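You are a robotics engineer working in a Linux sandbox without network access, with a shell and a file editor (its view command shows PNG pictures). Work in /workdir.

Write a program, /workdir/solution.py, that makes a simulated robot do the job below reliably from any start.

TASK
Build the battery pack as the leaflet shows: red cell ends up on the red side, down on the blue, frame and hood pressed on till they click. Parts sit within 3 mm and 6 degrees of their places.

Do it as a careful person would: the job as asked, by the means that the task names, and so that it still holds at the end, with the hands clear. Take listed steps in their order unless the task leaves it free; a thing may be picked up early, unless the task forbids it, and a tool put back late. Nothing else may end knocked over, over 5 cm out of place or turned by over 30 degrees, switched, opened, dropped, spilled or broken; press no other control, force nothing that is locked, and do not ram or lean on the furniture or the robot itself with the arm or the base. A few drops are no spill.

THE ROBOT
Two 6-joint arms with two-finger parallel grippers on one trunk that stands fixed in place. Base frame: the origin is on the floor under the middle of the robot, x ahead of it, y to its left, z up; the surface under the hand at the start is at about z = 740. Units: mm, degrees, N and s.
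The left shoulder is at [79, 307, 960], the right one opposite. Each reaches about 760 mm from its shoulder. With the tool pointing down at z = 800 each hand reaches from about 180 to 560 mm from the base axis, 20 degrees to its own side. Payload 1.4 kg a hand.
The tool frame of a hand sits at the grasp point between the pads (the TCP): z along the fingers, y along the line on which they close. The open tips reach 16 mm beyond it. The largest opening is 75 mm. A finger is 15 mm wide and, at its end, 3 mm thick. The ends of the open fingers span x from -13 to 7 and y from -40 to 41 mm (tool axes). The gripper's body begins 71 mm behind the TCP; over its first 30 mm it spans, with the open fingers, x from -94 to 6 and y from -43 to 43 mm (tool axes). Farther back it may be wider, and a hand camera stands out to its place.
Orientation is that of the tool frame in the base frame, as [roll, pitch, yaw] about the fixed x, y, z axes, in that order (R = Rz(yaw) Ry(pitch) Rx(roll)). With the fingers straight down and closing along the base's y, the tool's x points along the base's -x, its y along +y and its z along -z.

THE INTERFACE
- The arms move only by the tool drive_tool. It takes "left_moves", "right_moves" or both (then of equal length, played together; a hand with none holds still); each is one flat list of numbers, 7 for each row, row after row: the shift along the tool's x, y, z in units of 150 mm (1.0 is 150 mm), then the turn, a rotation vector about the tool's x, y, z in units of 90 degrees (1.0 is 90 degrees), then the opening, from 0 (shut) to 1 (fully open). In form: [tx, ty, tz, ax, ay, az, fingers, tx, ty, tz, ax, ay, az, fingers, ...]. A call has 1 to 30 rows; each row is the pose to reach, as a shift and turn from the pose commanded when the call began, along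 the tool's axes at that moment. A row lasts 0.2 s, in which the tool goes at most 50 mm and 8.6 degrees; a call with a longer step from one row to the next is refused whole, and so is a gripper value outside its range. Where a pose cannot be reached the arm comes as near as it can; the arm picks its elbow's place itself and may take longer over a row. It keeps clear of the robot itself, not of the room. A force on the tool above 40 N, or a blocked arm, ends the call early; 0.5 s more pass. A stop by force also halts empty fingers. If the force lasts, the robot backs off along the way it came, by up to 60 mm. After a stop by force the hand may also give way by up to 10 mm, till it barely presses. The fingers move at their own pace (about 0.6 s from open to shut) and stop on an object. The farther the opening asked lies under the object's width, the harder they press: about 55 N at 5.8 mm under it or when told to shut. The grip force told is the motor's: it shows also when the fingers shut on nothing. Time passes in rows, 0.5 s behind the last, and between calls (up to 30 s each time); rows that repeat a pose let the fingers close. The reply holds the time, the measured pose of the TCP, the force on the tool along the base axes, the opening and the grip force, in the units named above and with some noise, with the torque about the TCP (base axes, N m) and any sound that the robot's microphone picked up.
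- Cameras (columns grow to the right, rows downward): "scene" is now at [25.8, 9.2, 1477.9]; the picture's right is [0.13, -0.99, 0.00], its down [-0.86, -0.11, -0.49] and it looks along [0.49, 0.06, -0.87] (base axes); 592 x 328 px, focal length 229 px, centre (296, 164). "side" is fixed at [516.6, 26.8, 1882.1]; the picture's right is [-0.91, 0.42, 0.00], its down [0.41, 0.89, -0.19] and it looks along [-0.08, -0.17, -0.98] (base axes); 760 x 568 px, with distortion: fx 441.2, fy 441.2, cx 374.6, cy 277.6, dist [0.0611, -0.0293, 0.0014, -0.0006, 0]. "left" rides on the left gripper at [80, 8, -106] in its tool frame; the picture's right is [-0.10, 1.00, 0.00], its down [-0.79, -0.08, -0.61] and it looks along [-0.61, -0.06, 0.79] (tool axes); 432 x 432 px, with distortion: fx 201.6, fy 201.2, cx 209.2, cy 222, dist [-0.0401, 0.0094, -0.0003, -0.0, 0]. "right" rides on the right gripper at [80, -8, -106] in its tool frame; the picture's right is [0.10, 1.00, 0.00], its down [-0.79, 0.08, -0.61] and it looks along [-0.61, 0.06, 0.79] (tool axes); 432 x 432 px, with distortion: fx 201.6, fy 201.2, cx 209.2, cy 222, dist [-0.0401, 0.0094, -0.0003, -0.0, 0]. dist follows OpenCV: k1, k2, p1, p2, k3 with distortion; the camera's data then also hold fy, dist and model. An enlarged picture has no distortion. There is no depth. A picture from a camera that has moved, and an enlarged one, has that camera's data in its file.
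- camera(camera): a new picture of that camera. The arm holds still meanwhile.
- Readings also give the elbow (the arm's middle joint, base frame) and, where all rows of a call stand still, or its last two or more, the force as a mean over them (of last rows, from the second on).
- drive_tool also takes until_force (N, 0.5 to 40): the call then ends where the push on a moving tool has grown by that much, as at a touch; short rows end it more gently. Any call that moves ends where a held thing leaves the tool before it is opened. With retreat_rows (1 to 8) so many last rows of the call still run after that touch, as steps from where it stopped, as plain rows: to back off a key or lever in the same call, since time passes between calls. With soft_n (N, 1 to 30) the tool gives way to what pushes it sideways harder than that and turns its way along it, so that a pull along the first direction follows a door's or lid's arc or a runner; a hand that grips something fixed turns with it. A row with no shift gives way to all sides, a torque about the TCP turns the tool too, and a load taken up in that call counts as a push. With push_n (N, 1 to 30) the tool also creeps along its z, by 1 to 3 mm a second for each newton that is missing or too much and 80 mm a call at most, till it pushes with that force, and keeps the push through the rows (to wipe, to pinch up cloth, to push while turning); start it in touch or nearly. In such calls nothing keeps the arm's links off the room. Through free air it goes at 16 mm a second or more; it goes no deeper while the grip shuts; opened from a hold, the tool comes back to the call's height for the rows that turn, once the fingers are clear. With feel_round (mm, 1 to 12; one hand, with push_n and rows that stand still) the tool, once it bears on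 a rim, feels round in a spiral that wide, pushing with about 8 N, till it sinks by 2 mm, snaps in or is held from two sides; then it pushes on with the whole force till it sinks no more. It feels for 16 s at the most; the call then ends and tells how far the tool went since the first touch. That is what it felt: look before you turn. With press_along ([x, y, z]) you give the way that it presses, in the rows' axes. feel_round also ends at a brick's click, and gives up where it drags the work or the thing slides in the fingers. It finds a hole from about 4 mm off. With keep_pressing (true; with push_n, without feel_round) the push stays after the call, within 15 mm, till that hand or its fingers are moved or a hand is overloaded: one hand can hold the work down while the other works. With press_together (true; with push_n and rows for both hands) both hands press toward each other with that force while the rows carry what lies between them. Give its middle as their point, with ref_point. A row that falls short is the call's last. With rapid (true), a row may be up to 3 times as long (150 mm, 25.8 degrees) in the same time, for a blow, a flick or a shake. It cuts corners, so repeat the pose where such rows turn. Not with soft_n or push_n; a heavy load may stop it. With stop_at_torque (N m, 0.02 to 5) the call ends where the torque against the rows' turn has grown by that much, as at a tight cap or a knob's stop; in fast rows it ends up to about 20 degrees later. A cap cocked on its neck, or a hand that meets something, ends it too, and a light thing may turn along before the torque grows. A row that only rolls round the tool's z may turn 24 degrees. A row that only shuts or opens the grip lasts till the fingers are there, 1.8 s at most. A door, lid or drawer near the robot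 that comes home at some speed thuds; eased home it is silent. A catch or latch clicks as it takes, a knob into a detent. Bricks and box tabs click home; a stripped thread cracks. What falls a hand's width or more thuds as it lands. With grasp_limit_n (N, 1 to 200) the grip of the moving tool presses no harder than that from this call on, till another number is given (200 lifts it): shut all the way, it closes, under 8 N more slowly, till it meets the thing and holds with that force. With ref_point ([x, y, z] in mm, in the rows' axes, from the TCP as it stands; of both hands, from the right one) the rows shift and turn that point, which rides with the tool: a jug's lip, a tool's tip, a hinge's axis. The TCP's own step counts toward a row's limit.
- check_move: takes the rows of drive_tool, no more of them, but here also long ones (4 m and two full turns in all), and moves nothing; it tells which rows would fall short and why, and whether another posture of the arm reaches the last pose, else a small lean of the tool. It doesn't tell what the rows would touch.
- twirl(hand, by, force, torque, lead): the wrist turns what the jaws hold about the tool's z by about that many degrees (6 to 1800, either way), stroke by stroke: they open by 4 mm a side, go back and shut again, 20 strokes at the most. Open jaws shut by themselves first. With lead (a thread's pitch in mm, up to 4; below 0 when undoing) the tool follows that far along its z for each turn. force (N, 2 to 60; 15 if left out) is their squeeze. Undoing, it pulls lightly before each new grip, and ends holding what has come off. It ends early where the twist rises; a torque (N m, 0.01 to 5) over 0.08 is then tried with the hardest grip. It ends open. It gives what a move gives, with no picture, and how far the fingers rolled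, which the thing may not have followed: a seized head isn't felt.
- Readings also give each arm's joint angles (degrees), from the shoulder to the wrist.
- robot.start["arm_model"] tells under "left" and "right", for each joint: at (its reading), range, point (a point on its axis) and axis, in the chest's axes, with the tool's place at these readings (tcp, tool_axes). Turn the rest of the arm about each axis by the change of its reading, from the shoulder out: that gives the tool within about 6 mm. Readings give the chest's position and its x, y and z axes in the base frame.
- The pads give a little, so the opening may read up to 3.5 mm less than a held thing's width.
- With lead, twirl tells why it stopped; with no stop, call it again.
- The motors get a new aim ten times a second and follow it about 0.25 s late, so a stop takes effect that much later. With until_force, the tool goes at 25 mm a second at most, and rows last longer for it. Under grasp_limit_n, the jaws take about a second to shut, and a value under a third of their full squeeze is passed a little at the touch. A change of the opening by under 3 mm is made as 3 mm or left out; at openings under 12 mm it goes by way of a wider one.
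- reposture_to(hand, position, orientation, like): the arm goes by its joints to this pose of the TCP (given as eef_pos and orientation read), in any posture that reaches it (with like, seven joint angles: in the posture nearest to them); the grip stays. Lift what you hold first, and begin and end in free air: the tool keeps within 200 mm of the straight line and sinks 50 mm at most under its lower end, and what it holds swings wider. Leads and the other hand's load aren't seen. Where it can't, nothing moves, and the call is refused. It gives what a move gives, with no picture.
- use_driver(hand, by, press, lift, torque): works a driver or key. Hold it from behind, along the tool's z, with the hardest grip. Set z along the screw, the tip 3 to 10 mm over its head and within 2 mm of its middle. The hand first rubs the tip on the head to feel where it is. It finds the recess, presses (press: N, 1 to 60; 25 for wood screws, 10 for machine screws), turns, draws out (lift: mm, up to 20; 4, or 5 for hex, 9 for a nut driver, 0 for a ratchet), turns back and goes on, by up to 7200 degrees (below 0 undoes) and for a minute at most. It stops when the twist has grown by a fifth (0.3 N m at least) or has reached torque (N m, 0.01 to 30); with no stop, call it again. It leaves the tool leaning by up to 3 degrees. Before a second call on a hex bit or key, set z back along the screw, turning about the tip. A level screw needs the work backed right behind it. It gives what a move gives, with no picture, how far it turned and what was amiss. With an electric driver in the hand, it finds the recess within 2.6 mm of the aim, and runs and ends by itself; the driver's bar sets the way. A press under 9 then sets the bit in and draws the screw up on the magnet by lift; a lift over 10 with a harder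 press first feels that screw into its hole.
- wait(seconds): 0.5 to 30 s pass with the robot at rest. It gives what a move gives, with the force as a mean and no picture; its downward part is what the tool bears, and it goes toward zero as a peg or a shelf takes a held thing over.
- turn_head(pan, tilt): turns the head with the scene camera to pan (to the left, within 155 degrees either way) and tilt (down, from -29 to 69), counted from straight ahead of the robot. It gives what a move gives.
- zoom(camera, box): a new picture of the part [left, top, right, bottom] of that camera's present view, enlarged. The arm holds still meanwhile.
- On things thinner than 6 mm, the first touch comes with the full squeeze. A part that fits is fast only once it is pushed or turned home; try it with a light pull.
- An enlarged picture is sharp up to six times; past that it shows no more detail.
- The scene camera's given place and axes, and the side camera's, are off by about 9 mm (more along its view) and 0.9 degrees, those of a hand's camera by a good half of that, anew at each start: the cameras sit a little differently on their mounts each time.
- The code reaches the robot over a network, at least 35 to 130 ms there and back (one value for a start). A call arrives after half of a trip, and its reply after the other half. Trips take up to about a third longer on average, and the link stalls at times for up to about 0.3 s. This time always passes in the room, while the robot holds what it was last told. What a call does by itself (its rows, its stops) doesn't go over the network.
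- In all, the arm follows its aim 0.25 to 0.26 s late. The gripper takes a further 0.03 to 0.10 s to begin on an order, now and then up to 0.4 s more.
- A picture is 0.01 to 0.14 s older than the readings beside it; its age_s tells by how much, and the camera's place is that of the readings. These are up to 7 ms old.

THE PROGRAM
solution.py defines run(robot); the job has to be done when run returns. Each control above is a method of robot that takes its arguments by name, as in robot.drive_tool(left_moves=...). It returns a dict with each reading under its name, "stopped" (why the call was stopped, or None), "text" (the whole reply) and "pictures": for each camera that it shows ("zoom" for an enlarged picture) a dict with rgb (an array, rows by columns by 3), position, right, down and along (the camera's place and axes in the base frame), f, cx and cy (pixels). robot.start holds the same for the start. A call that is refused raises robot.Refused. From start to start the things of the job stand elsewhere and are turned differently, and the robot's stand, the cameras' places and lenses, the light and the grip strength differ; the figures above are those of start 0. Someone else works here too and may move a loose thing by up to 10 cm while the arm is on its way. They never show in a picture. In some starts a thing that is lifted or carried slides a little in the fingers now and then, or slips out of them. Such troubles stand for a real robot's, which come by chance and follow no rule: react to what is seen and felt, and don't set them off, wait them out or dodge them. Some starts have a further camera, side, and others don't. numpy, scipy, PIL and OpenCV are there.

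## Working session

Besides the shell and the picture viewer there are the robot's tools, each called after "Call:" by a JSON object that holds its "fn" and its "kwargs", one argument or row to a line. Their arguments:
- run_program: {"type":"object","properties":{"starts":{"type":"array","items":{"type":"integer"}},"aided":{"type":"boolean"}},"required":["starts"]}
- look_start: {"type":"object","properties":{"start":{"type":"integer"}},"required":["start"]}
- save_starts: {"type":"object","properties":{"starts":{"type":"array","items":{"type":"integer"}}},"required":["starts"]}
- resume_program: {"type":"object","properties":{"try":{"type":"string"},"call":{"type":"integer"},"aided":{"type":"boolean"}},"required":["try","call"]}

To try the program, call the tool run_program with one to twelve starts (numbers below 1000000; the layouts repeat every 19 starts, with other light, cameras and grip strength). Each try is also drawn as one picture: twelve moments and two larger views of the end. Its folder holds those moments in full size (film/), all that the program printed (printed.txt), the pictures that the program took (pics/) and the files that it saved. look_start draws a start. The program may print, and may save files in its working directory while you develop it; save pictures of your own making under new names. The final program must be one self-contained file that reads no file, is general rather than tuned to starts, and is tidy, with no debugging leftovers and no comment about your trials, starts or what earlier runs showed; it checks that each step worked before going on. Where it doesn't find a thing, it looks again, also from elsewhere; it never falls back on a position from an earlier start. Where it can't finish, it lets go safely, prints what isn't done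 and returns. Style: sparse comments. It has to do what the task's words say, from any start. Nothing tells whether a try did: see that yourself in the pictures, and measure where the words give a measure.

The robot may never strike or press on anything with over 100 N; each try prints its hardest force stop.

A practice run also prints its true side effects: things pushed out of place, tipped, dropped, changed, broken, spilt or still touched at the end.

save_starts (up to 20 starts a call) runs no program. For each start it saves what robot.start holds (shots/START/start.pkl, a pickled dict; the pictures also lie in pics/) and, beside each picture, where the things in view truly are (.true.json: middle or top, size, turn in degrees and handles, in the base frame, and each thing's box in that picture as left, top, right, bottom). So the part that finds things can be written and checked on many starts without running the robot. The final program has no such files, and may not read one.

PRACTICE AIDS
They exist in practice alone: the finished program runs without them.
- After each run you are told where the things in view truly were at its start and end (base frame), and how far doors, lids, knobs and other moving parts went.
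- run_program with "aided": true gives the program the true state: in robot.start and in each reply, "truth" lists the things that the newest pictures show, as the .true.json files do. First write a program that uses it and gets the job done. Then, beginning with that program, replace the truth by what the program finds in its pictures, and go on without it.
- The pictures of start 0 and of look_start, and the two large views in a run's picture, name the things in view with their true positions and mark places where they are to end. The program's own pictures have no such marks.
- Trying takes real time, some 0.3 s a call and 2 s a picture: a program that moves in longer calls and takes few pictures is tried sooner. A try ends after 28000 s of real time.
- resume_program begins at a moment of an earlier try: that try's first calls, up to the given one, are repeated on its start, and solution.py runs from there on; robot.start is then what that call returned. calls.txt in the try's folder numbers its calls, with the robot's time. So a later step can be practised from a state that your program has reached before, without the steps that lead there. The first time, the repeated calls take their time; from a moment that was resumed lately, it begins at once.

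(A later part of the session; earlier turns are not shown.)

```bash
cd /workdir && cat plan.py parts.py
```

```text
from survey import *  #dev

PAD = np.array([(7, 0, 3.3), (5.7, 0, 16.4), (-5.4, 0, 16.4), (-17.2, 0, 3.3)])
# Heights of a part's underside over the bench: clear of the pack, meeting its guides, let go.
HEIGHTS = dict(plus=(92, 43.7, 31), minus=(92, 43.7, 31), frame=(98, 84, 79), red=(104, 91, 84), blue=(104, 91, 84),
               board=(122, 112, 96), hood=(122, 84, 40))
LIFT = 45.


def pinch(x, y, lowest, azimuth, tilt, level=6):
    """Tool pose whose pads reach down to lowest and, level mm above that, are centred on x, y."""
    corners = PAD @ tool(0, tilt).T
    z = corners[:, 2] - corners[:, 2].min() - level
    cuts = [corners[i - 1, 0] + (corners[i, 0] - corners[i - 1, 0]) * z[i - 1] / (z[i - 1] - z[i])
            for i in range(4) if z[i - 1] * z[i] <= 0]
    return pose(rz(azimuth), (x, y, lowest)) @ pose(tool(0, tilt), (-np.mean(cuts), 0, -corners[:, 2].min()))


class Hand:
    """Spheres that fill the gripper, its camera and the wrist."""

    def __init__(self, camera):
        rows = []
        for z in (14.6, 10, 5, -2, -10, -20, -32, -45, -58):
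            back, thick = finger_section(z)
            r = thick / 2
            for x in np.linspace(back + r, 6 - r, 2 + int((6 - back) / (thick + 6))):
                rows += [(x, k * r, z, r + max(0, -z) * .06, k, 8 if z > -5 else 2) for k in (-1, 1)]
        rows += [(x, y, z, 21, 0, 1) for x, y, z in grid((-78, -44, -10), (-44, -15, 15, 44), (-76, -100))]
        rows += [(-44, 0, -130, 45, 0, 1), (-44, 0, -166, 45, 0, 1), (*camera, 21, 0, 1), (45, camera[1], -106, 15, 0, 1)]
        rows = np.array(rows, float)
        self.centres, self.radii, self.sides, self.gains = rows[:, :3], rows[:, 3], rows[:, 4], rows[:, 5]

    def spheres(self, Ts, widths):
        local = self.centres + np.multiply.outer(np.multiply.outer(widths, self.sides) / 2, (0, 1, 0))
        return local @ Ts[:, :3, :3].transpose(0, 2, 1) + Ts[:, None, :3, 3]


class Grips:
    """The ways to hold one kind of part. Those not marked final only serve to move it about the bench."""

    def __init__(self, kind):
        rows, tilts = [], range(-28, 60, 4)
        if kind in CELLS:
            rows = [(pinch(0, 0, 54, 0, t), 21, 38, abs(t - 40) / 12, True) for t in range(-40, 72, 4)]
            rows += [(pinch(0, 0, 48, 0, t), 21, 38, 5, False) for t in (-90, -70, -55, 80, 90, 105, 120)]
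        elif kind in ('red', 'blue'):
            width = 12 if kind == 'red' else 9
            rows = [(pinch(0, STUD, 11, a, t), width, 28, 0, True) for a in range(0, 360, 10) for t in tilts]
            rows += [(pinch(0, y, 1.5, a, t, 4), 20, 38, 4, False) for y in (-42, -5, 42) for a in (90, 270) for t in tilts]
        elif kind == 'board':
            rows = [(pinch(0, 0, 6, a, t), 13.6, 25, 0, a == 0) for a in (0, 180) for t in range(-28, 60, 2)]
            rows += [(pinch(0, 0, 6, a, t), 21.8, 36, 0, False) for a in (90, 270) for t in tilts]
        elif kind == 'frame':
            rows = [(pinch(x, 44, 13.5, a, t, 3.5), 4, 14, 0, True) for x in (-13, 13) for a in range(0, 360, 15) for t in tilts]
            rows += [(pinch(0, y, 2, 90, t), 57, 74, abs(y) / 20, False) for y in (-38, 0) for t in tilts]
        elif kind == 'hood':
            rows = [(pinch(0, 0, z, 0, t, 5), 40.4, 58, z - 85.5, t > 0) for t in range(-62, 104, 3) for z in (85.5, 89)]
        self.T, self.width, self.gap, self.cost, self.final = (np.array(column) for column in zip(*rows))
        hand = Hand((80, 0, -106))
        room = SHAPES[kind].distance(hand.spheres(self.T, self.gap)) - hand.radii
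        self.cost = np.where(room[:, hand.gains < 8].min(1) > 0, self.cost, np.inf)


GRIPS = {kind: Grips(kind) for kind in NAMES}


class Hop:
    """One carry: the arm takes a part at source by grip number index and sets it down at target."""

    def __init__(self, arm, kind, index, source, target, final, cost):
        self.arm, self.source, self.target, self.final, self.cost = arm, source, target, final, cost
        grips = GRIPS[kind]
        self.grip, self.width, self.gap = grips.T[index], grips.width[index], grips.gap[index]


class Planner:
    """Knows what stands where, and finds grips and ways that keep clear of it."""

    def __init__(self):
        self.arms, self.walls, self.hands, self.loose, self.placed = [], [], [], [], []
        self.base = self.bench = None

    def obstacles(self, skip=None):
        return ([(t, 0) for t in [self.base] + self.placed if t is not skip] + [(t, 6) for t in self.walls + self.hands] +
                [(t, 3 if t.rough is None else 6) for t in self.loose if t is not skip])

    def room(self, P, radii, gains, skip=None):
        """Least gap between each set of spheres and the bench with all that is on it."""
        least = ((P[..., 2] - TABLE - radii) * gains).min(-1)
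        least = np.minimum(least, (norm(P[..., :2]) - 130 - radii).min(-1))
        for thing, margin in self.obstacles(skip):
            near = norm(P - thing.centre) < norm(np.ptp(thing.shape.bounds(), axis=0)) / 2 + radii + 45
            gaps = np.full(near.shape, 99.)
            gaps[near] = thing.shape.distance(apply(inv(thing.T), P[near]))
            least = np.minimum(least, ((gaps - radii - margin) * (1 if margin else gains)).min(-1))
        return least

    def clearance(self, arm, Ts, widths, skip=None, gains=True):
        P = np.concatenate([arm.hand.spheres(Ts, widths), forearm(arm.side, ik(arm.side, Ts)[0])], 1)
        return self.room(P, np.r_[arm.hand.radii, [45] * 4], np.r_[arm.hand.gains, [1] * 4] if gains else 1, skip)

    @staticmethod
    def strain(arm, Ts, lift):
        """What it costs the arm to stand at each pose and to rise from it; infinite where it can't."""
        cost = 0
        for up in (0, lift):
            q, room = arm.reach(shift(0, 0, up) @ Ts)
            cost = np.maximum(cost, np.where(room > 6, 40 / np.maximum(room - 3, 1), np.inf) +
                              (q[..., 4] / 45) ** 2 + (q[..., 5] / 110) ** 4)
        return cost

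    def costs(self, arm, kind, poses, lift, skip=None, subset=True, check=True, gap=None):
        """Cost of each grip at each pose."""
        grips = GRIPS[kind]
        index = np.flatnonzero(subset & np.isfinite(grips.cost))
        Ts = poses[:, None] @ grips.T[index]
        cost = self.strain(arm, Ts, lift) + np.where(np.abs(Ts[..., 2, 1]) < .2, 0, np.inf)
        ok = np.isfinite(cost)
        if check and ok.any():
            widths = np.broadcast_to((grips.gap if gap is None else grips.width + gap)[index], ok.shape)[ok]
            room = np.min([self.clearance(arm, shift(0, 0, up) @ Ts[ok], widths, skip) for up in (0, lift)], 0)
            cost[ok] += np.where(room > 0, 20 / (np.clip(room, 0, 20) + 2), np.inf)
        out = np.full((len(poses), len(grips.T)), np.inf)
        out[:, index] = cost
        return out

    def takes(self, thing, T):
        """For each arm and grip: the cost of taking the thing at T, and the equivalent pose that gives it."""
        poses = T @ symmetries(thing.kind)
        cost = np.array([self.costs(arm, thing.kind, poses, LIFT, thing) for arm in self.arms]) + GRIPS[thing.kind].cost
        return cost.min(1), poses[cost.argmin(1)]

    def seatings(self, thing, seat):
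        """For each arm and grip: the cost of seating the thing, and its pose when it is let go."""
        hover, _, release = HEIGHTS[thing.kind]
        poses, extra = self.base.T @ shift(0, 0, release - seat[2, 3]) @ seat @ symmetries(thing.kind), 0
        if thing.kind == 'board':
            poses, extra = np.array([poses[0] @ pose(ry(-a)) for a in (0, 4, 8)]), np.array([[0], [3], [8]])
        cost = np.array([self.costs(arm, thing.kind, poses, hover - release, thing, GRIPS[thing.kind].final, gap=8)
                         for arm in self.arms]) + extra
        return cost.min(1), poses[cost.argmin(1)]

    def free_spots(self, thing, radius):
        spots = grid(range(250, 600, 25), range(-500, 501, 25), TABLE + 11)
        around = spots[:, None] + circle(0, 0, radius + 40, [0], 8)
        on_bench = np.array([[cv2.pointPolygonTest(self.bench, (float(x), float(y)), False) > 0 for x, y, _ in ring]
                             for ring in around]).all(1)
        room = np.min([other.shape.distance(apply(inv(other.T), spots)) for other, _ in self.obstacles(thing)], 0)
        spots, room = spots[on_bench & (room > radius + 22)], room[on_bench & (room > radius + 22)]
        chosen = []
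        for spot in spots[np.argsort(-room)]:
            if all(norm(spot - other) > 45 for other in chosen):
                chosen.append(spot)
        return np.array(chosen).reshape(-1, 3)[:, :2]

    def rests(self, thing):
        """Poses in which the thing could be set down on free parts of the bench."""
        kind, radius = thing.kind, norm(np.ptp(thing.shape.bounds(), axis=0)[:2]) / 2
        if kind in CELLS:
            return spread_out(self.free_spots(thing, 20), [0], UPRIGHT)
        spots = self.free_spots(thing, radius + 15 * (kind == 'hood'))
        upright = spread_out(spots, range(0, 360 // len(symmetries(kind)), 15), UPRIGHT)
        return np.r_[upright, spread_out(spots, range(0, 360, 15), HOOD_LYING)] if kind == 'hood' else upright

    def at_rests(self, thing, rests, known, check=False):
        """For each rest: the least total cost over the known arms and grips, with that arm, grip and pose."""
        turns = symmetries(thing.kind)
        poses = (rests[:, None] @ turns).reshape(-1, 4, 4)
        total = []
        for arm, cost in zip(self.arms, known):
            subset = np.zeros(len(cost), bool)
            usable = np.flatnonzero(np.isfinite(cost))
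            subset[usable[np.argsort(cost[usable])[:120]][::1 + min(len(usable), 120) // 41]] = True
            total.append(self.costs(arm, thing.kind, poses, LIFT, thing, subset, check).astype(np.float32)
                         .reshape(len(rests), len(turns), -1) + cost.astype(np.float32))
        total = np.stack(total, 1)
        arm, turn, index = np.unravel_index(total.reshape(len(rests), -1).argmin(1), total.shape[1:])
        return total.min((1, 2, 3)), arm, index, rests @ turns[turn]

    def plan(self, thing, seat, depth=2):
        """The first carry of the cheapest way to bring the thing to its seat, or None."""
        return self.plan_from(thing, thing.T, self.seatings(thing, seat), None, depth)

    def plan_from(self, thing, T, seatings, rests, depth):
        (take, sources), (put, targets), best = self.takes(thing, T), seatings, None
        if np.isinf(take).all() or np.isinf(put).all():
            return None
        a, i = np.unravel_index((take + put).argmin(), take.shape)
        if np.isfinite(take[a, i] + put[a, i]):
            best = Hop(self.arms[a], thing.kind, i, sources[a, i], targets[a, i], True, take[a, i] + put[a, i])
        if depth == 0 or best and best.cost < take.min() + put.min() + 14:
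            return best
        rests = self.rests(thing) if rests is None else rests
        if not len(rests):
            return best
        first = self.at_rests(thing, rests, take)[0] + norm(rests[:, :2, 3] - T[:2, 3]) / 300
        total = first + self.at_rests(thing, rests, put)[0]
        for chosen in np.split(np.argsort(total)[:150], (10, 40)):
            chosen = chosen[np.isfinite(total[chosen])]
            if len(chosen):
                down, arms, indices, poses = self.at_rests(thing, rests[chosen], take, True)
                cost = down + self.at_rests(thing, rests[chosen], put, True)[0] + 10
                k = cost.argmin()
                if cost[k] < (best.cost if best else np.inf):
                    return Hop(self.arms[arms[k]], thing.kind, indices[k], sources[arms[k], indices[k]], poses[k], False, cost[k])
        if best or depth == 1:
            return best
        reachable = np.flatnonzero(np.isfinite(first))
        for k in reachable[np.argsort(first[reachable])][::max(1, len(reachable) // 40)][:12]:
            down, (a,), (i,), (target,) = self.at_rests(thing, rests[[k]], take, True)
            onward = np.isfinite(down[0]) and self.plan_from(thing, target, seatings, rests, 1)
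            if onward:
                return Hop(self.arms[a], thing.kind, i, sources[a, i], target, False, down[0] + onward.cost + 10)
        return None

    def fingertips(self, thing, spot, azimuths, width, arms=None):
        """The arm and pose that best set both fingertips down about a spot, with the cost of it."""
        tilts = np.tile(np.arange(0, 72, 2), len(azimuths))
        Ts = np.array([pinch(*spot, a, t, .1) for a, t in zip(np.repeat(azimuths, 36), tilts)])
        best = (np.inf, None, None)
        for arm in arms or self.arms:
            cost = self.strain(arm, Ts, 25) + tilts / 8
            ok = np.isfinite(cost)
            if ok.any():
                room = self.clearance(arm, shift(0, 0, 2) @ Ts[ok], np.full(ok.sum(), width), thing)
                cost[ok] += np.where(room > 0, 20 / (np.clip(room, 0, 20) + 2), np.inf)
            best = min(best, (cost.min() + norm(arm.tcp[:3, 3] - spot) / 100, arm, Ts[cost.argmin()]), key=lambda c: c[0])
        return best

    def vantage(self, arm, point):
        """A pose from which this arm's camera watches a point of the pack from its own side."""
        choices = grid(range(25, 90, 10), range(270, 480, 30), range(0, 50, 8))
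        Ts = np.array([pose(R, point - rz(-arm.side * azimuth) @ ry(62 - tilt * .7) @ (distance, 0, 0) - R @ arm.mount[:3, 3])
                       for azimuth, distance, tilt in choices for R in [tool(-arm.side * azimuth, tilt)]])
        cost = self.strain(arm, Ts, 0) + choices[:, 1] / 25 + np.abs(choices[:, 0] - 70) / 12 + np.abs(choices[:, 2] - 34) / 6
        ok = np.isfinite(cost)
        cost[ok] += np.where(self.clearance(arm, Ts[ok], np.full(ok.sum(), 75.), gains=False) > 45, 0, np.inf)
        return Ts[cost.argmin()] if np.isfinite(cost.min()) else None

    def path(self, arm, goal):
        """Postures that lead the arm and its load through free air to the goal."""
        start, width = arm.tcp, max(arm.width, arm.opening)
        load = np.zeros((0, 3))
        if arm.held:
            lo, hi = arm.held.shape.bounds()
            load = grid(*(np.linspace(a, b, 2 + int((b - a) / 22)) for a, b in zip(lo, hi)))
            load = apply(inv(arm.hold), load[arm.held.shape.distance(load) < 5])

        def raised(T, up, back):
            inward = np.array([60, 300 * arm.side]) - T[:2, 3]
            return shift(*inward * back / norm(inward), up) @ T

        def sweep(*corners):
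            qs = np.array([ik(arm.side, T)[0] for T in corners])
            legs = [np.linspace(a, b, 2 + int(np.abs(b - a).max() / 1.5)) for a, b in zip(qs, qs[1:])]
            return np.vstack([leg[1:] for leg in legs])
        steps = ((0, 0), (25, 0), (55, 5), (55, 45), (100, 40), (150, 90), (200, 160))
        ways = [(raised(start, *a), raised(goal, *b)) for _, a, b in
                sorted((sum(a) + sum(b), a, b) for a in steps for b in steps)]
        home = fk(arm.side, np.array([0, -5, 85, 55, 0, 0.]))
        ways += [(a, home, b) for a, b in ways[::4]]
        best = (-np.inf, None)
        for way in ways:
            if min(arm.reach(T)[1] for T in way) < min(3, arm.reach(start)[1]):
                continue
            qs = sweep(start, *way, goal)
            Ts = np.array([start] + [fk(arm.side, q) for q in qs])
            room = self.clearance(arm, Ts, np.full(len(Ts), width), arm.held, False)
            if len(load):
                room = np.minimum(room, self.room(load @ Ts[:, :3, :3].transpose(0, 2, 1) + Ts[:, None, :3, 3], 0, 1, arm.held))
            need = np.minimum(room[0] + .3 * norm(Ts[:, :3, 3] - start[:3, 3]), room[-1] + .3 * norm(Ts[:, :3, 3] - goal[:3, 3]))
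            spare = (room - np.minimum(need - 1, 20)).min()
            if spare >= 0:
                return qs
            best = max(best, (spare, qs), key=lambda c: c[0])
        return best[1]
from vis import *  #dev

# Part frames: x across, y along, z up from the underside. The pack's frame lies on the bench, blue side at +x.
POCKETS = [(x, y) for x in (-13, 13) for y in (-26, 0, 26)]
PINS = [(x, y) for x in (-13, 13) for y in (-44, 44)]
STUD = 24.
CELLS = ('plus', 'minus')


def circle(x, y, r, zs, n=12):
    return np.array([(x + r * np.cos(a), y + r * np.sin(a), z) for z in zs for a in np.arange(n) * 2 * np.pi / n])


def border(x, y, z):
    return np.r_[grid((-x, x), np.linspace(-y, y, 9), z), grid(np.linspace(-x, x, 5), (-y, y), z)]


def base_shape():
    s = Shape()
    s.box(-54.1, 54.1, -84.2, 84.2, 0, 10, 't', 6)
    s.box(-34.9, -28.5, -56, 56, 14.2, 33.8)
    s.box(28.5, 34.9, -56, 56, 14.2, 33.8, 'tv')
    s.box(-28.5, 28.5, -55, 55, 10, 33, '')
    s.box(-28.4, 28.4, -50, 50, 33.8, 43.7, 'tv')
    for x, y in POCKETS:
        s.ring(x, y, 43.7, 10.9, 18)
    for k in (-1, 1):
        s.rod(0, 13 * k, 5, 43.7, 71)
        s.ring(0, 13 * k, 72, 4.4, 10)
        s.line((-43.5, 64.5 * k, 19.5), (43.5, 64.5 * k, 19.5), 6)
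        s.box(-43.5, 43.5, 57 * k, 64.5 * k, 10, 19.5, '')
        for j in (-1, 1):
            s.box(36 * k, 43.5 * k, 16 * j, 64.5 * j, 10, 19.5, '')
            s.line((43.5 * k, 16 * j, 19.5), (43.5 * k, 64.5 * j, 19.5), 6)
    s.paint('black', .5, grid(range(-24, 25, 8), range(-45, 46, 9), 44))
    s.paint('red', .5, grid((-34, -31), range(-52, 53, 8), 33.8))
    s.paint('red', -.3, border(47, 70, 12))
    return s


def cell_shape(red_up):
    s = Shape()
    red, plain, way = (70, 0, 1) if red_up else (0, 70, -1)
    s.rod(0, 0, 10.55, 1, 69)
    for z, r, n in ((.1, 9.9, 24), (0, 8.7, 16), (55.7, 10.55, 28), (63.9, 10.55, 28), (69.9, 9.8, 24), (70, 4.6, 10)):
        s.ring(0, 0, plain + way * z, r, n)
    body, cap = circle(0, 0, 8, plain + way * np.arange(12, 48, 5)), circle(0, 0, 9, [red - 3 * way])
    s.paint('green', .7 if red_up else 1., body, body * (1, 1, 0) / 8)
    s.paint('green', -.2, circle(0, 0, 5, [plain]), (0, 0, -way))
    s.paint('red', -.7, circle(0, 0, 7.5, [plain]), (0, 0, -way))
    if red_up:
        s.paint('red', .3, cap, cap * (1, 1, 0) / 9)
        s.paint('red', .2, circle(0, 0, 7.5, [red]))
    return s


def frame_shape():
    s = Shape()
    s.box(-28.5, 28.5, -50, 50, 0, 12)
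    for x, y in POCKETS:
        s.ring(x, y, 12, 12.3, 20)
    for x, y in PINS:
        s.rod(x, y, 2, 12, 18)
        s.ring(x, y, 19, 1.2, 6)
    s.paint('white', 1, np.r_[border(26, 47, 12), grid(0, (-40, -13, 13, 40), 12)])
    s.paint('white', -.5, border(39, 60, 6))
    s.paint('white', -.5, [(x, y, 6) for x, y in POCKETS])
    return s


def bar_shape(colour, r):
    s = Shape()
    s.box(-10, 10, -49.5, 49.5, 0, 8)
    s.rect(-4.1, 4.1, -35.6, 35.6, 8)
    for y in (-44, 44):
        s.ring(0, y, 8, 2.9, 10)
    s.rod(0, STUD, r, 8, 26.5)
    s.ring(0, STUD, 28, r - 1.5, 14)
    s.ring(0, STUD, 26.5, r, 14)
    s.paint(colour, 1, border(7.5, 47, 8))
    s.paint(colour, -.7, border(18, 58, 4))
    s.paint('yellow', .15, [(0, STUD, z) for z in (16, 20, 24, 28)])
    return s


def board_shape():
    s = Shape()
    s.box(-24, 24, -36, 36, 0, 3)
    s.box(-10.9, 10.9, -6.8, 6.8, 3, 18.8, gap=2)
    s.rect(-8, 8, -4, 4, 18.8, 2)
    for x, y, r, colour in ((-13, STUD, 7.5, 'red'), (13, -STUD, 6, 'blue')):
        s.ring(x, y, 3, r, 16)
        s.ring(x, y, 3, r + 2.9, 20)
        s.paint(colour, .2, circle(x, y, r + 1.5, [3]))
    s.paint('green', .7, border(22, 34, 3))
    s.paint('green', -.6, border(30, 42, 2))
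    s.paint('white', .1, border(9.5, 5.5, 18.8))
    return s


def hood_shape():
    s = Shape()
    s.box(-32.5, 32.5, -54, 54, 0, 83, gap=3)
    s.box(-5, 5, -20.2, 20.2, 83, 99, gap=2)
    for k in (-1, 1):
        s.paint('clear', .4, grid(31 * k, np.linspace(-50, 50, 7), np.linspace(4, 79, 5)), (k, 0, 0))
        s.paint('clear', .2, grid(np.linspace(-29, 29, 5), 52 * k, np.linspace(4, 79, 5)), (0, k, 0))
    s.paint('black', .2, grid(0, range(-16, 17, 4), 98))
    s.paint('black', -.2, grid(0, range(-16, 17, 4), -15), (0, 0, -1))
    return s


def holder_shape():
    s = Shape()
    s.box(-50, 50, -75, 75, 0, 22, gap=4)
    s.paint('yellow', 1, np.r_[border(47, 72, 22), border(8, 65, 22)])
    s.paint('yellow', -.7, border(66, 90, 11))
    return s


def finger_section(z):
    """Back edge (x) and thickness of a finger at this z of the tool."""
    return np.interp(z, (-60, -18.7, 16), (-72, -36.8, -5.2)), np.interp(z, (-60, -31.7, -11.4, 16), (25, 15.8, 7.5, 2.9))


def finger_outline(width):
    s = Shape()
    flank = [(5.4, 3.06, 14.5), (5.6, 7.48, -11.35), (5.8, 15.78, -31.66)]
    inner = [(4.2, 3.95, -36.66), (7.1, .18, 3.34), (5.3, 0, 16), (-5.2, 0, 16), (-17.2, 0, 3.34), (-36.8, 1.25, -18.66)]
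    for k in (-1, 1):
        for chain, gap in ((flank, 2), (inner, 2.5), ([(5.3, 0, 16), (5.3, 2, 16)], .4)):
            chain = (np.array(chain) + (0, width / 2, 0)) * (1, k, 1)
            for a, b in zip(chain, chain[1:]):
                s.line(a, b, gap)
    return s


def gripper_shape(width, whole=False):
    s = Shape()
    s.box(-94, 8, -60, 60, -100, -58, '')
    if whole:
        s.box(-90, 2, -46, 46, -260, -100, '')
        s.box(0, 105, -28, 28, -128, -84, '')
    levels = (16.5, 12, 7, 1, -6, -13, -21, -30, -40, -50, -60)
    for z1, z0 in zip(levels, levels[1:]):
        back, thick = finger_section(z0)
        for k in (-1, 1):
            s.box(back, 7, k * width / 2, k * (width / 2 + thick), z0, z1, '')
    return s


SHAPES = dict(base=base_shape(), plus=cell_shape(True), minus=cell_shape(False), frame=frame_shape(),
              red=bar_shape('red', 6), blue=bar_shape('blue', 4.5), board=board_shape(), hood=hood_shape(),
              holder=holder_shape())
NAMES = dict(plus='cell with its red end up', minus='cell with its red end down', frame='frame', red='red bus bar',
             blue='blue bus bar', board='circuit board', hood='hood')
SEATS = ([('minus', shift(13, y, 14)) for y in (0, -26, 26)] + [('plus', shift(-13, y, 14)) for y in (0, -26, 26)] +
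         [('frame', shift(0, 0, 72)), ('blue', pose(rz(180), (13, 0, 84))), ('red', shift(-13, 0, 84)),
          ('board', shift(0, 0, 92)), ('hood', shift(0, 0, 34))])
UPRIGHT, CELL_LYING, HOOD_LYING = pose(), pose(ry(90), (-35, 0, 10.5)), pose(ry(90), (-41.5, 0, 32.5))


def symmetries(kind):
    return np.array([pose(rz(a)) for a in range(0, 360, 10 if kind in CELLS else 180 if kind in ('frame', 'hood') else 360)])


class Thing:
    def __init__(self, kind, T, shape=None):
        self.kind, self.T, self.shape = kind, T, shape or SHAPES[kind]
        self.rough = T  # where the head camera saw it; None once a hand camera has
        self.middle = np.mean(self.shape.bounds(), 0)

    @property
    def centre(self):
        return apply(self.T, self.middle)
```

```bash
cd /workdir && cat vis.py survey.py
```

```text
from kin import *  #dev


class Shape:
    """Boxes and upright rods, with the edges and colours that a picture shows of them."""

    def __init__(self):
        self.points, self.tangents, self.boxes, self.rods, self.paints = [], [], [], [], []

    def paint(self, colour, weight, points, normals=(0, 0, 1)):
        points = np.array(points, float)
        self.paints.append((colour, weight, points, np.broadcast_to(normals, points.shape)))

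    def line(self, a, b, gap=2.5):
        a, b = np.array(a, float), np.array(b, float)
        n = max(1, int(norm(b - a) / gap + .37))
        self.points += list(a + np.outer((np.arange(n) + .5) / n, b - a))
        self.tangents += [(b - a) / norm(b - a)] * n

    def rect(self, x0, x1, y0, y1, z, gap=2.5):
        corners = [(x0, y0, z), (x1, y0, z), (x1, y1, z), (x0, y1, z)]
        for i in range(4):
            self.line(corners[i - 1], corners[i], gap)

    def ring(self, x, y, z, r, n=24):
        for a in np.arange(n) * 2 * np.pi / n:
            self.points.append(np.array([x + r * np.cos(a), y + r * np.sin(a), z]))
            self.tangents.append(np.array([-np.sin(a), np.cos(a), 0]))

    def box(self, x0, x1, y0, y1, z0, z1, edges='tbv', gap=2.5):
        """edges: those of the top (t), of the bottom (b) and the vertical ones (v)."""
        self.boxes.append(np.array([[min(x0, x1), min(y0, y1), z0], [max(x0, x1), max(y0, y1), z1]], float))
        if 't' in edges:
            self.rect(x0, x1, y0, y1, z1, gap)
        if 'b' in edges:
            self.rect(x0, x1, y0, y1, z0, gap)
        if 'v' in edges:
            for x, y, _ in grid((x0, x1), (y0, y1), 0):
                self.line((x, y, z0), (x, y, z1), gap * .7)

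    def rod(self, x, y, r, z0, z1):
        self.rods.append((x, y, r, z0, z1))

    def joined(self, other, at):
        """This shape with another one standing at that point."""
        s = Shape()
        s.points, s.tangents = self.points + [p + at for p in other.points], self.tangents + other.tangents
        s.boxes += self.boxes + [box + at for box in other.boxes]
        s.rods = self.rods + [tuple(np.add(rod, (at[0], at[1], 0, at[2], at[2]))) for rod in other.rods]
        return s

    def edges(self, eye):
        points, tangents = list(self.points), list(self.tangents)
        for x, y, r, z0, z1 in self.rods:
            d = eye[:2] - (x, y)
            middle, half = np.arctan2(d[1], d[0]), np.arccos(min(1, r / norm(d)))
            n = int((z1 - z0) / 1.7 + .37)
            for a in (middle - half, middle + half):
                points += [(x + r * np.cos(a), y + r * np.sin(a), z0 + (z1 - z0) * (k + .5) / n) for k in range(n)]
                tangents += [(0, 0, 1.)] * n
        return np.array(points), np.array(tangents)

    def hides(self, eye, P, grow=-.25):
        d = P - eye
        d = np.where(np.abs(d) < 1e-9, 1e-9, d)
        end = 1 - (.8 + 2 * max(grow, 0)) / norm(d)
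        out = np.zeros(len(P), bool)
        for lo, hi in self.boxes:
            a, b = (lo - grow - eye) / d, (hi + grow - eye) / d
            out |= np.maximum(np.minimum(a, b).max(1), 0) < np.minimum(np.maximum(a, b).min(1), end)
        A = (d[:, :2] ** 2).sum(1)
        for x, y, r, z0, z1 in self.rods:
            e = eye[:2] - (x, y)
            B = d[:, :2] @ e
            s = np.sqrt(np.maximum(B * B - A * (e @ e - (r + grow) ** 2), 0))
            a, b = (z0 - grow - eye[2]) / d[:, 2], (z1 + grow - eye[2]) / d[:, 2]
            enter = np.maximum(np.maximum((-B - s) / A, np.minimum(a, b)), 0)
            out |= enter < np.minimum(np.minimum((s - B) / A, np.maximum(a, b)), end)
        return out

    def distance(self, P):
        gaps = [np.maximum(lo - P, P - hi) for lo, hi in self.boxes]
        gaps += [np.stack([norm(P[..., :2] - (x, y)) - r, np.maximum(z0 - P[..., 2], P[..., 2] - z1)], -1)
                 for x, y, r, z0, z1 in self.rods]
        return np.min([norm(np.maximum(d, 0)) + np.minimum(d.max(-1), 0) for d in gaps], 0)

    def bounds(self):
        corners = self.boxes + [np.array([[x - r, y - r, z0], [x + r, y + r, z1]]) for x, y, r, z0, z1 in self.rods]
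        return np.min(corners, (0, 1)), np.max(corners, (0, 1))

    def corners(self):
        return grid(*np.transpose(self.bounds()))


def ramp(x, lo, hi):
    return np.clip((x - lo) / (hi - lo), 0, 1).astype(np.float32)


def camera_pose(picture):
    u, _, v = np.linalg.svd(np.array([picture['right'], picture['down'], picture['along']]).T)
    return pose(u @ v, picture['position'])


class View:
    def __init__(self, picture):
        self.rgb, self.f, self.centre = picture['rgb'], picture['f'], np.array([picture['cx'], picture['cy']]) - .5
        self.cam = camera_pose(picture)
        self.size = np.array(self.rgb.shape[1::-1])
        self.img = cv2.GaussianBlur(self.rgb.astype(np.float32), (0, 0), .9)
        self.gx = cv2.Sobel(self.img, cv2.CV_32F, 1, 0, scale=.125)
        self.gy = cv2.Sobel(self.img, cv2.CV_32F, 0, 1, scale=.125)
        self.level = cv2.GaussianBlur(self.img.mean(2), (0, 0), 2) + 25
        self.edge_maps = []

    def colours(self, bench):
        """How much each pixel looks like each colour, given the colour of the bench top."""
        r, g, b = np.moveaxis(self.img / bench.astype(np.float32) + .08, 2, 0)
        s = (r + g + b) / 3
        grey = ramp((np.maximum(np.maximum(r, g), b) - np.minimum(np.minimum(r, g), b)) / s, .42, .28)
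        tint = (b - r) / s
        return dict(red=ramp((r - 1.25 * np.maximum(g, b)) / s, .15, .5),
                    blue=ramp((b - np.maximum(r, g)) / s, .22, .5),
                    green=ramp((g - r) / s, .12, .3) * ramp((g - b) / s, -.1, 0),
                    yellow=ramp((g - b) / s, .3, .55) * ramp((r - g) / s, 0, .15),
                    white=ramp(s, 1.35, 1.7) * grey, black=ramp(s, .75, .6) * grey,
                    clear=ramp(tint, .05, .13) * ramp(tint, .55, .4) * ramp((b - g) / s, -.01, .04),
                    bench=ramp(np.hypot(r - g, b - g) / s, .13, .08) * ramp(s, .55, .65) * ramp(s, 1.6, 1.45))

    def pixel(self, X):
        return X[..., :2] / np.maximum(X[..., 2:], 1) * self.f + self.centre

    def inside(self, uv, rim=3):
        return ((uv > rim) & (uv < self.size - 1 - rim)).all(-1)

    @staticmethod
    def sample(img, uv):
        uv = uv.astype(np.float32)
        return cv2.remap(img, uv[..., 0], uv[..., 1], cv2.INTER_LINEAR, borderMode=cv2.BORDER_REPLICATE)

    @staticmethod
    def strength(across, along, level):
        w = np.maximum(across - 1.5 * along - .6, 0) / level
        return w * w / (w * w + .045 ** 2)

    def peaks(self, uv, n, reach):
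        """Offsets and strengths of the edges that cross each normal."""
        s = np.arange(-reach - 1, reach + 2.)
        t = n[:, ::-1] * (-1, 1)
        at = uv[:, None] + s[None, :, None] * n[:, None]
        gx = sum(self.sample(self.gx, at + k * t[:, None]) for k in (-1.5, 0, 1.5)) / 3
        gy = sum(self.sample(self.gy, at + k * t[:, None]) for k in (-1.5, 0, 1.5)) / 3
        across, along = (norm(gx * d[:, None, :1] + gy * d[:, None, 1:]) for d in (n, t))
        a, b, c = across[:, :-2], across[:, 1:-1], across[:, 2:]
        top = (b > a) & (b >= c) & self.inside(at[:, 1:-1])
        return (s[1:-1] + top * .5 * (a - c) / np.minimum(a - 2 * b + c, -1e-6),
                top * self.strength(across, along, self.sample(self.level, at))[:, 1:-1])

    def edge_map(self, k):
        """Nearness of edges whose normal points the k-th of eight ways."""
        for a in np.arange(len(self.edge_maps), 8) * np.pi / 8:
            c, s = np.float32(np.cos(a)), np.float32(np.sin(a))
            w = self.strength(norm(self.gx * c + self.gy * s), norm(self.gy * c - self.gx * s), self.level)
            w = cv2.GaussianBlur(cv2.dilate(w, np.ones((3, 3))), (0, 0), 1.2)
            self.edge_maps.append(w - .5 * cv2.GaussianBlur(w, (0, 0), 7))
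        return self.edge_maps[k]


def painted(view, maps, shape, poses):
    """How well the colours in the picture agree with the shape at each of these poses (camera frame)."""
    total = np.zeros(len(poses))
    for colour, weight, P, N in shape.paints:
        turned = poses[:, :3, :3].transpose(0, 2, 1)
        X = P @ turned + poses[:, None, :3, 3]
        uv = view.pixel(X)
        u, v = np.moveaxis(np.clip(np.round(uv), 0, view.size - 1).astype(int), 2, 0)
        seen = (((N @ turned) * X).sum(2) < -.15 * norm(X)) & view.inside(uv, 0)
        total += weight * ((maps[colour][v, u] * seen).sum(1) + .2) / (seen.sum(1) + .5)
    return total


def visible(view, shape, T, others=()):
    """Edge points of the shape at T (camera frame) that nothing hides, with their pixels and normals."""
    eye = inv(T)[:3, 3]
    P, tangents = shape.edges(eye)
    X = apply(T, P)
    uv = view.pixel(X)
    t = view.pixel(X + .1 * tangents @ T[:3, :3].T) - uv
    ok = (X[:, 2] > 20) & view.inside(uv) & (norm(t) * X[:, 2] > .025 * view.f) & ~shape.hides(eye, P)
    for other, at in others:
        ok[ok] = ~other.hides(inv(at)[:3, 3], apply(inv(at), X[ok]), .4)
    return P[ok], uv[ok], (t[ok] / norm(t[ok])[:, None])[:, ::-1] * (-1, 1)


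def match(offsets, strengths, guess, sigma):
    k = strengths * np.exp(-.5 * ((offsets - guess[:, None]) / sigma) ** 2)
    total = k.sum(1) + 1e-9
    return (k * offsets).sum(1) / total, total / (total + .15)


def refine(view, shape, T, spread, others=(), reach=(8, 4, 3), prior=None):
    """Fit a pose to the picture's edges; spread is how far (mm, degrees) it may lie from the prior.

    Gives the pose, the share of the edges that were found, and the information matrix of the fit.
    """
    prior = T if prior is None else prior
    stiff = np.diag(1 / np.square(spread))
    for r in reach:
        P, uv, n = visible(view, shape, T, others)
        if len(P) < 12:
            return T, 0., stiff
        offsets, strengths = view.peaks(uv, n, r)
        X = apply(T, P)
        slope = np.c_[n, -(n * X[:, :2]).sum(1) / X[:, 2]] * view.f / X[:, 2:] @ T[:3, :3]
        J, x, x0 = np.c_[slope, np.cross(P, slope) * DEG], np.zeros(6), untwist(inv(T) @ prior)
        for sigma in np.geomspace(r * .55, max(.8, r * .2), 6):
            target, weight = match(offsets, strengths, J @ x, sigma)
            weighted = J.T * weight / (4 * sigma ** 2)
            information = weighted @ J + stiff
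            x = np.linalg.solve(information, weighted @ target + stiff @ x0)
        T = T @ twist(x)
    return T, float(match(offsets, strengths, J @ x, 1.)[1].mean()), information


def slide(view, shape, poses, span, others=()):
    """Of these poses, each slid across the picture by up to span pixels, the one whose edges agree best."""
    span = int(np.clip(span, 3, 150))
    pad = span + 1
    maps = [np.pad(view.edge_map(k), pad) for k in range(8)]
    g = np.arange(-span, span + 1) / span
    bias = 1 - .1 * (g[:, None] ** 2 + g ** 2)
    best = (0, poses[0])
    for T in poses:
        P, uv, n = visible(view, shape, T, others)
        if len(P) < 12:
            continue
        ways = np.round(np.arctan2(n[:, 1], n[:, 0]) / np.pi * 8).astype(int) % 8
        total = bias * sum(maps[k][v:v + 2 * span + 1, u:u + 2 * span + 1]
                           for (u, v), k in zip(np.round(uv).astype(int) + 1, ways)) / (len(P) + 20)
        v, u = np.unravel_index(total.argmax(), total.shape)
        if total[v, u] > best[0]:
            step = np.array([u - span, v - span, 0]) * apply(T, P)[:, 2].mean() / view.f
            best = (total[v, u], shift(*step) @ T)
    return best[1]
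from parts import *  #dev


def stitch(full, tiles):
    """One large picture from enlarged parts of the head camera's view."""
    f = tiles[0]['f']
    k = f / full['f']
    size = tuple(np.round(np.array(full['rgb'].shape[1::-1]) * k).astype(int))
    coarse = cv2.resize(full['rgb'], size, interpolation=cv2.INTER_LINEAR).astype(np.float32)
    out, cx, cy = coarse.copy(), full['cx'] * k, full['cy'] * k
    for tile in tiles:
        s = f / tile['f']
        M = np.array([[s, 0, cx - tile['cx'] * s], [0, s, cy - tile['cy'] * s]])
        part = cv2.warpAffine(tile['rgb'].astype(np.float32), M, size, borderValue=(-1e4,) * 3)
        ok = part[..., 0] >= 0
        out[ok] = part[ok] * np.median((coarse[ok] + 1) / (part[ok] + 1), axis=0)
    return dict(full, rgb=np.clip(out, 0, 255).astype(np.uint8), f=f, cx=cx, cy=cy)


def spread_out(spots, yaws, rest):
    poses = np.tile([pose(rz(a), (0, 0, TABLE)) @ rest for a in yaws], (len(spots), 1, 1, 1))
    poses[..., :2, 3] += np.asarray(spots)[:, None]
    return poses.reshape(-1, 4, 4)


def loose(T, along, yaw, firm=.3, tilt=.3):
    """Spread of a pose that may slide and turn on the bench, in the thing's own axes."""
    up = np.abs(T[2, :3]) > .7
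    return np.r_[np.where(up, firm, along), np.where(up, yaw, tilt)]


class Survey:
    """What one picture shows on the bench."""
    STEP = 4.
    # kind, way of resting, colour, height of that colour, size, turns to try, least score
    SOUGHT = [('holder', UPRIGHT, 'yellow', 22, 90, range(0, 180, 4), .55),
              ('frame', UPRIGHT, 'white', 12, 60, range(0, 180, 4), .5),
              ('board', UPRIGHT, 'green', 3, 50, range(0, 360, 6), .45),
              ('red', UPRIGHT, 'red', 8, 50, range(0, 360, 4), .55),
              ('blue', UPRIGHT, 'blue', 8, 50, range(0, 360, 4), .55),
              ('hood', HOOD_LYING, 'clear', 32, 70, range(0, 360, 10), .5),
              ('hood', UPRIGHT, 'clear', 42, 70, range(0, 180, 10), .5),
              ('plus', UPRIGHT, 'green', 30, 20, [0], .55),
              ('minus', UPRIGHT, 'green', 45, 20, [0], .5),
              ('plus', CELL_LYING, 'green', 12, 30, range(0, 360, 10), .7)]

    def __init__(self, view):
        self.view, self.eye = view, inv(view.cam)
        xs, ys = np.arange(130, 900, self.STEP), np.arange(-800, 820, self.STEP)
        self.xy = grid(xs, ys, 0)[:, :2].reshape(len(xs), -1, 2)
        middle = (np.abs(self.xy - (400, 0)) < (170, 400)).all(2) & (self.plan(view.level, 0) > 0)
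        self.maps = view.colours(np.median(self.plan(view.img, 0)[middle], axis=0))
        bare = cv2.morphologyEx((self.plan(self.maps['bench'], 0) > .5).astype(np.uint8), cv2.MORPH_OPEN, np.ones((5, 5)))
        label = cv2.connectedComponents(bare, connectivity=4)[1]
        self.bare = label == np.bincount(label[label > 0]).argmax()
        self.walls = self.find_leaflet() + self.find_bins()
        hull = cv2.convexHull(cv2.findNonZero(self.bare.astype(np.uint8)))
        self.bench = cv2.fillConvexPoly(np.zeros_like(bare), hull, 1) > 0
        for wall in self.walls:
            self.bench &= ~self.covered(wall, 0)

    def plan(self, img, z):
        """The picture as a plan of the level z over the bench."""
        uv = self.view.pixel(apply(self.eye, np.dstack([self.xy, np.full(self.xy.shape[:2], TABLE + z)])))
        return (self.view.sample(img, uv).T * self.view.inside(uv, 0).T).T

    def covered(self, thing, z):
        X = np.c_[self.xy.reshape(-1, 2), np.full(self.xy[..., 0].size, TABLE + z)]
        eye = self.view.cam[:3, 3]
        beyond = eye + (X - eye) * (eye[2] - TABLE + 9) / (eye[2] - TABLE - z)
        back = inv(thing.T)
        return thing.shape.hides(apply(back, eye), apply(back, beyond), 2).reshape(self.xy.shape[:2])

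    def blobs(self, colour, least):
        mask = cv2.morphologyEx((self.plan(self.maps[colour], 0) > .4).astype(np.uint8), cv2.MORPH_CLOSE, np.ones((3, 3)))
        n, label, stats, _ = cv2.connectedComponentsWithStats(mask)
        return [self.xy[label == i] for i in range(1, n) if stats[i, 4] * self.STEP ** 2 > least]

    def find_leaflet(self):
        found = [b for b in self.blobs('white', 7000) if b[:, 0].max() > 880 and abs(b[:, 1].mean()) < 450]
        if not found:
            return []
        blob = max(found, key=len)
        foot = np.array([(blob[blob[:, 1] == y, 0].min(), y) for y in np.unique(blob[:, 1])])
        slope, x0 = max(((s, x - s * y) for s in np.arange(-.3, .3, .01) for x, y in foot[::6]),
                        key=lambda line: (np.abs(foot[:, 0] - line[0] * foot[:, 1] - line[1]) < 5).sum())
        ys = foot[np.abs(foot[:, 0] - slope * foot[:, 1] - x0) < 7, 1]
        middle, half = (ys.min() + ys.max()) / 2, max(np.ptp(ys) / 2, 420 - np.ptp(ys) / 2) + 4
        s = Shape()
        s.box(0, 200, -half, half, -10, 300, '')
        return [Thing('wall', pose(rz(-np.arctan(slope) / DEG) @ ry(24), (x0 + slope * middle, middle, TABLE)), s)]

    def find_bins(self):
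        walls = []
        for side in (-1, 1):
            found = [b for b in self.blobs('blue', 4000) if side * b[:, 1].mean() > 250]
            if found:
                blob = np.vstack(found)
                x, y = np.percentile(blob[:, 0], .5) - 4, side * (np.percentile(side * blob[:, 1], 1) - 4)
                s = Shape()
                for back, top in ((0, 85), (20, 175), (120, 240)):
                    s.box(0, 500, side * back, side * 350, 0, top, '')
                walls.append(Thing('wall', shift(x, y, TABLE), s))
        return walls

    def search(self, kind, rest, colour, height, size, yaws, least, taken, count):
        """The best places for one way that a part can rest, each with its score."""
        shape, k = SHAPES[kind], int(size / self.STEP) | 1
        level = self.plan(self.maps[colour], height)
        dense = cv2.blur(level, (k, k)) * self.bench * (cv2.blur(level, (31, 31)) < (.4 if kind in CELLS else 2))
        for other in taken:
            dense = dense * ~self.covered(other, height)
        peak = (dense > .08) & (dense > (.35 if kind in CELLS else .75) * cv2.dilate(dense, np.ones((k, k))))
        spots = self.xy[peak][np.argsort(-dense[peak])[:1500]]
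        if not len(spots):
            return []
        poses, found = spread_out(spots, yaws, rest), []
        score = painted(self.view, self.maps, shape, self.eye @ poses)
        spots, turn = np.repeat(spots, len(yaws), 0), np.arange(len(score)) % len(yaws)
        while len(found) < count and score.max() > least:
            near = norm(spots - spots[score.argmax()]) < size * .7
            sectors = [turn // 3 == j for j in range(len(yaws) // 3)] if kind == 'hood' else [True]
            found.append(max((self.fit(kind, poses[np.where(near & sector, score, -1).argmax()]) for sector in sectors),
                             key=lambda c: c[0]))
            score[near] = -1
        return found

    def fit(self, kind, rest):
        shape, T = SHAPES[kind], self.eye @ rest
        T = slide(self.view, shape, [T], 14 if kind == 'hood' else 6)
        ray = apply(self.view.cam, T[:3, 3]) - self.view.cam[:3, 3]
        T = self.eye @ pose(rest[:3, :3], self.view.cam[:3, 3] + ray * (rest[2, 3] - self.view.cam[2, 3]) / ray[2])
        T, quality, _ = refine(self.view, shape, T, loose(rest, 6, 6), reach=(6, 4, 3))
        thing = Thing(kind, self.view.cam @ T)
        thing.note = (quality, painted(self.view, self.maps, shape, T[None])[0])  #dev
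        score = quality + min(1, painted(self.view, self.maps, shape, T[None])[0])
        return score * (quality > (.45 if kind in CELLS else .25)), thing

    def find_base(self):
        found = self.search('base', UPRIGHT, 'black', 44, 60, range(-180, 180, 6), .6, [], 1)
        return found[0][1] if found and found[0][0] > 1 else None

    def find_parts(self, kinds, taken):
        """The holder and the listed parts, as far as they are seen outside the things already taken."""
        wanted, found, candidates = list(kinds) + ['holder'], [], []
        for kind, *how in self.SOUGHT:
            if kind in wanted or kind in CELLS and set(CELLS) & set(wanted):
                candidates += self.search(kind, *how, taken, 12 if kind in CELLS else 1)
        self.all = candidates  #dev
        for score, thing in sorted(candidates, key=lambda c: (c[1].kind in CELLS and lean(c[1].T) > 45, -c[0])):
            rivals = [t for t in found if t.kind != 'holder' and thing.kind != 'holder']
            least = 1.1 if thing.kind not in CELLS else 1.45 if lean(thing.T) > 45 else 1.2
            if score < least or any(self.overlap(thing, rival) for rival in rivals):
                continue
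            if thing.kind == 'plus' and lean(thing.T) > 45 and 'minus' in wanted:
                thing = Thing('minus', thing.T @ pose(rx(180), (0, 0, 70)))
            if thing.kind in wanted:
                wanted.remove(thing.kind)
                found.append(thing)
        for holder in (t for t in found if t.kind == 'holder'):
            for cell in found:
                if cell.kind in CELLS and holder.shape.distance(apply(inv(holder.T), cell.T[:3, 3])) < 2:
                    ray = self.view.cam[:3, 3] - cell.T[:3, 3]
                    cell.T = cell.rough = shift(*ray * 4 / ray[2]) @ cell.T
        return found

    def overlap(self, thing, other):
        back, eye = inv(other.T), self.view.cam[:3, 3]
        return other.shape.hides(apply(back, eye), apply(back, [eye + (thing.centre - eye) * 1.2]), 0)[0]
```

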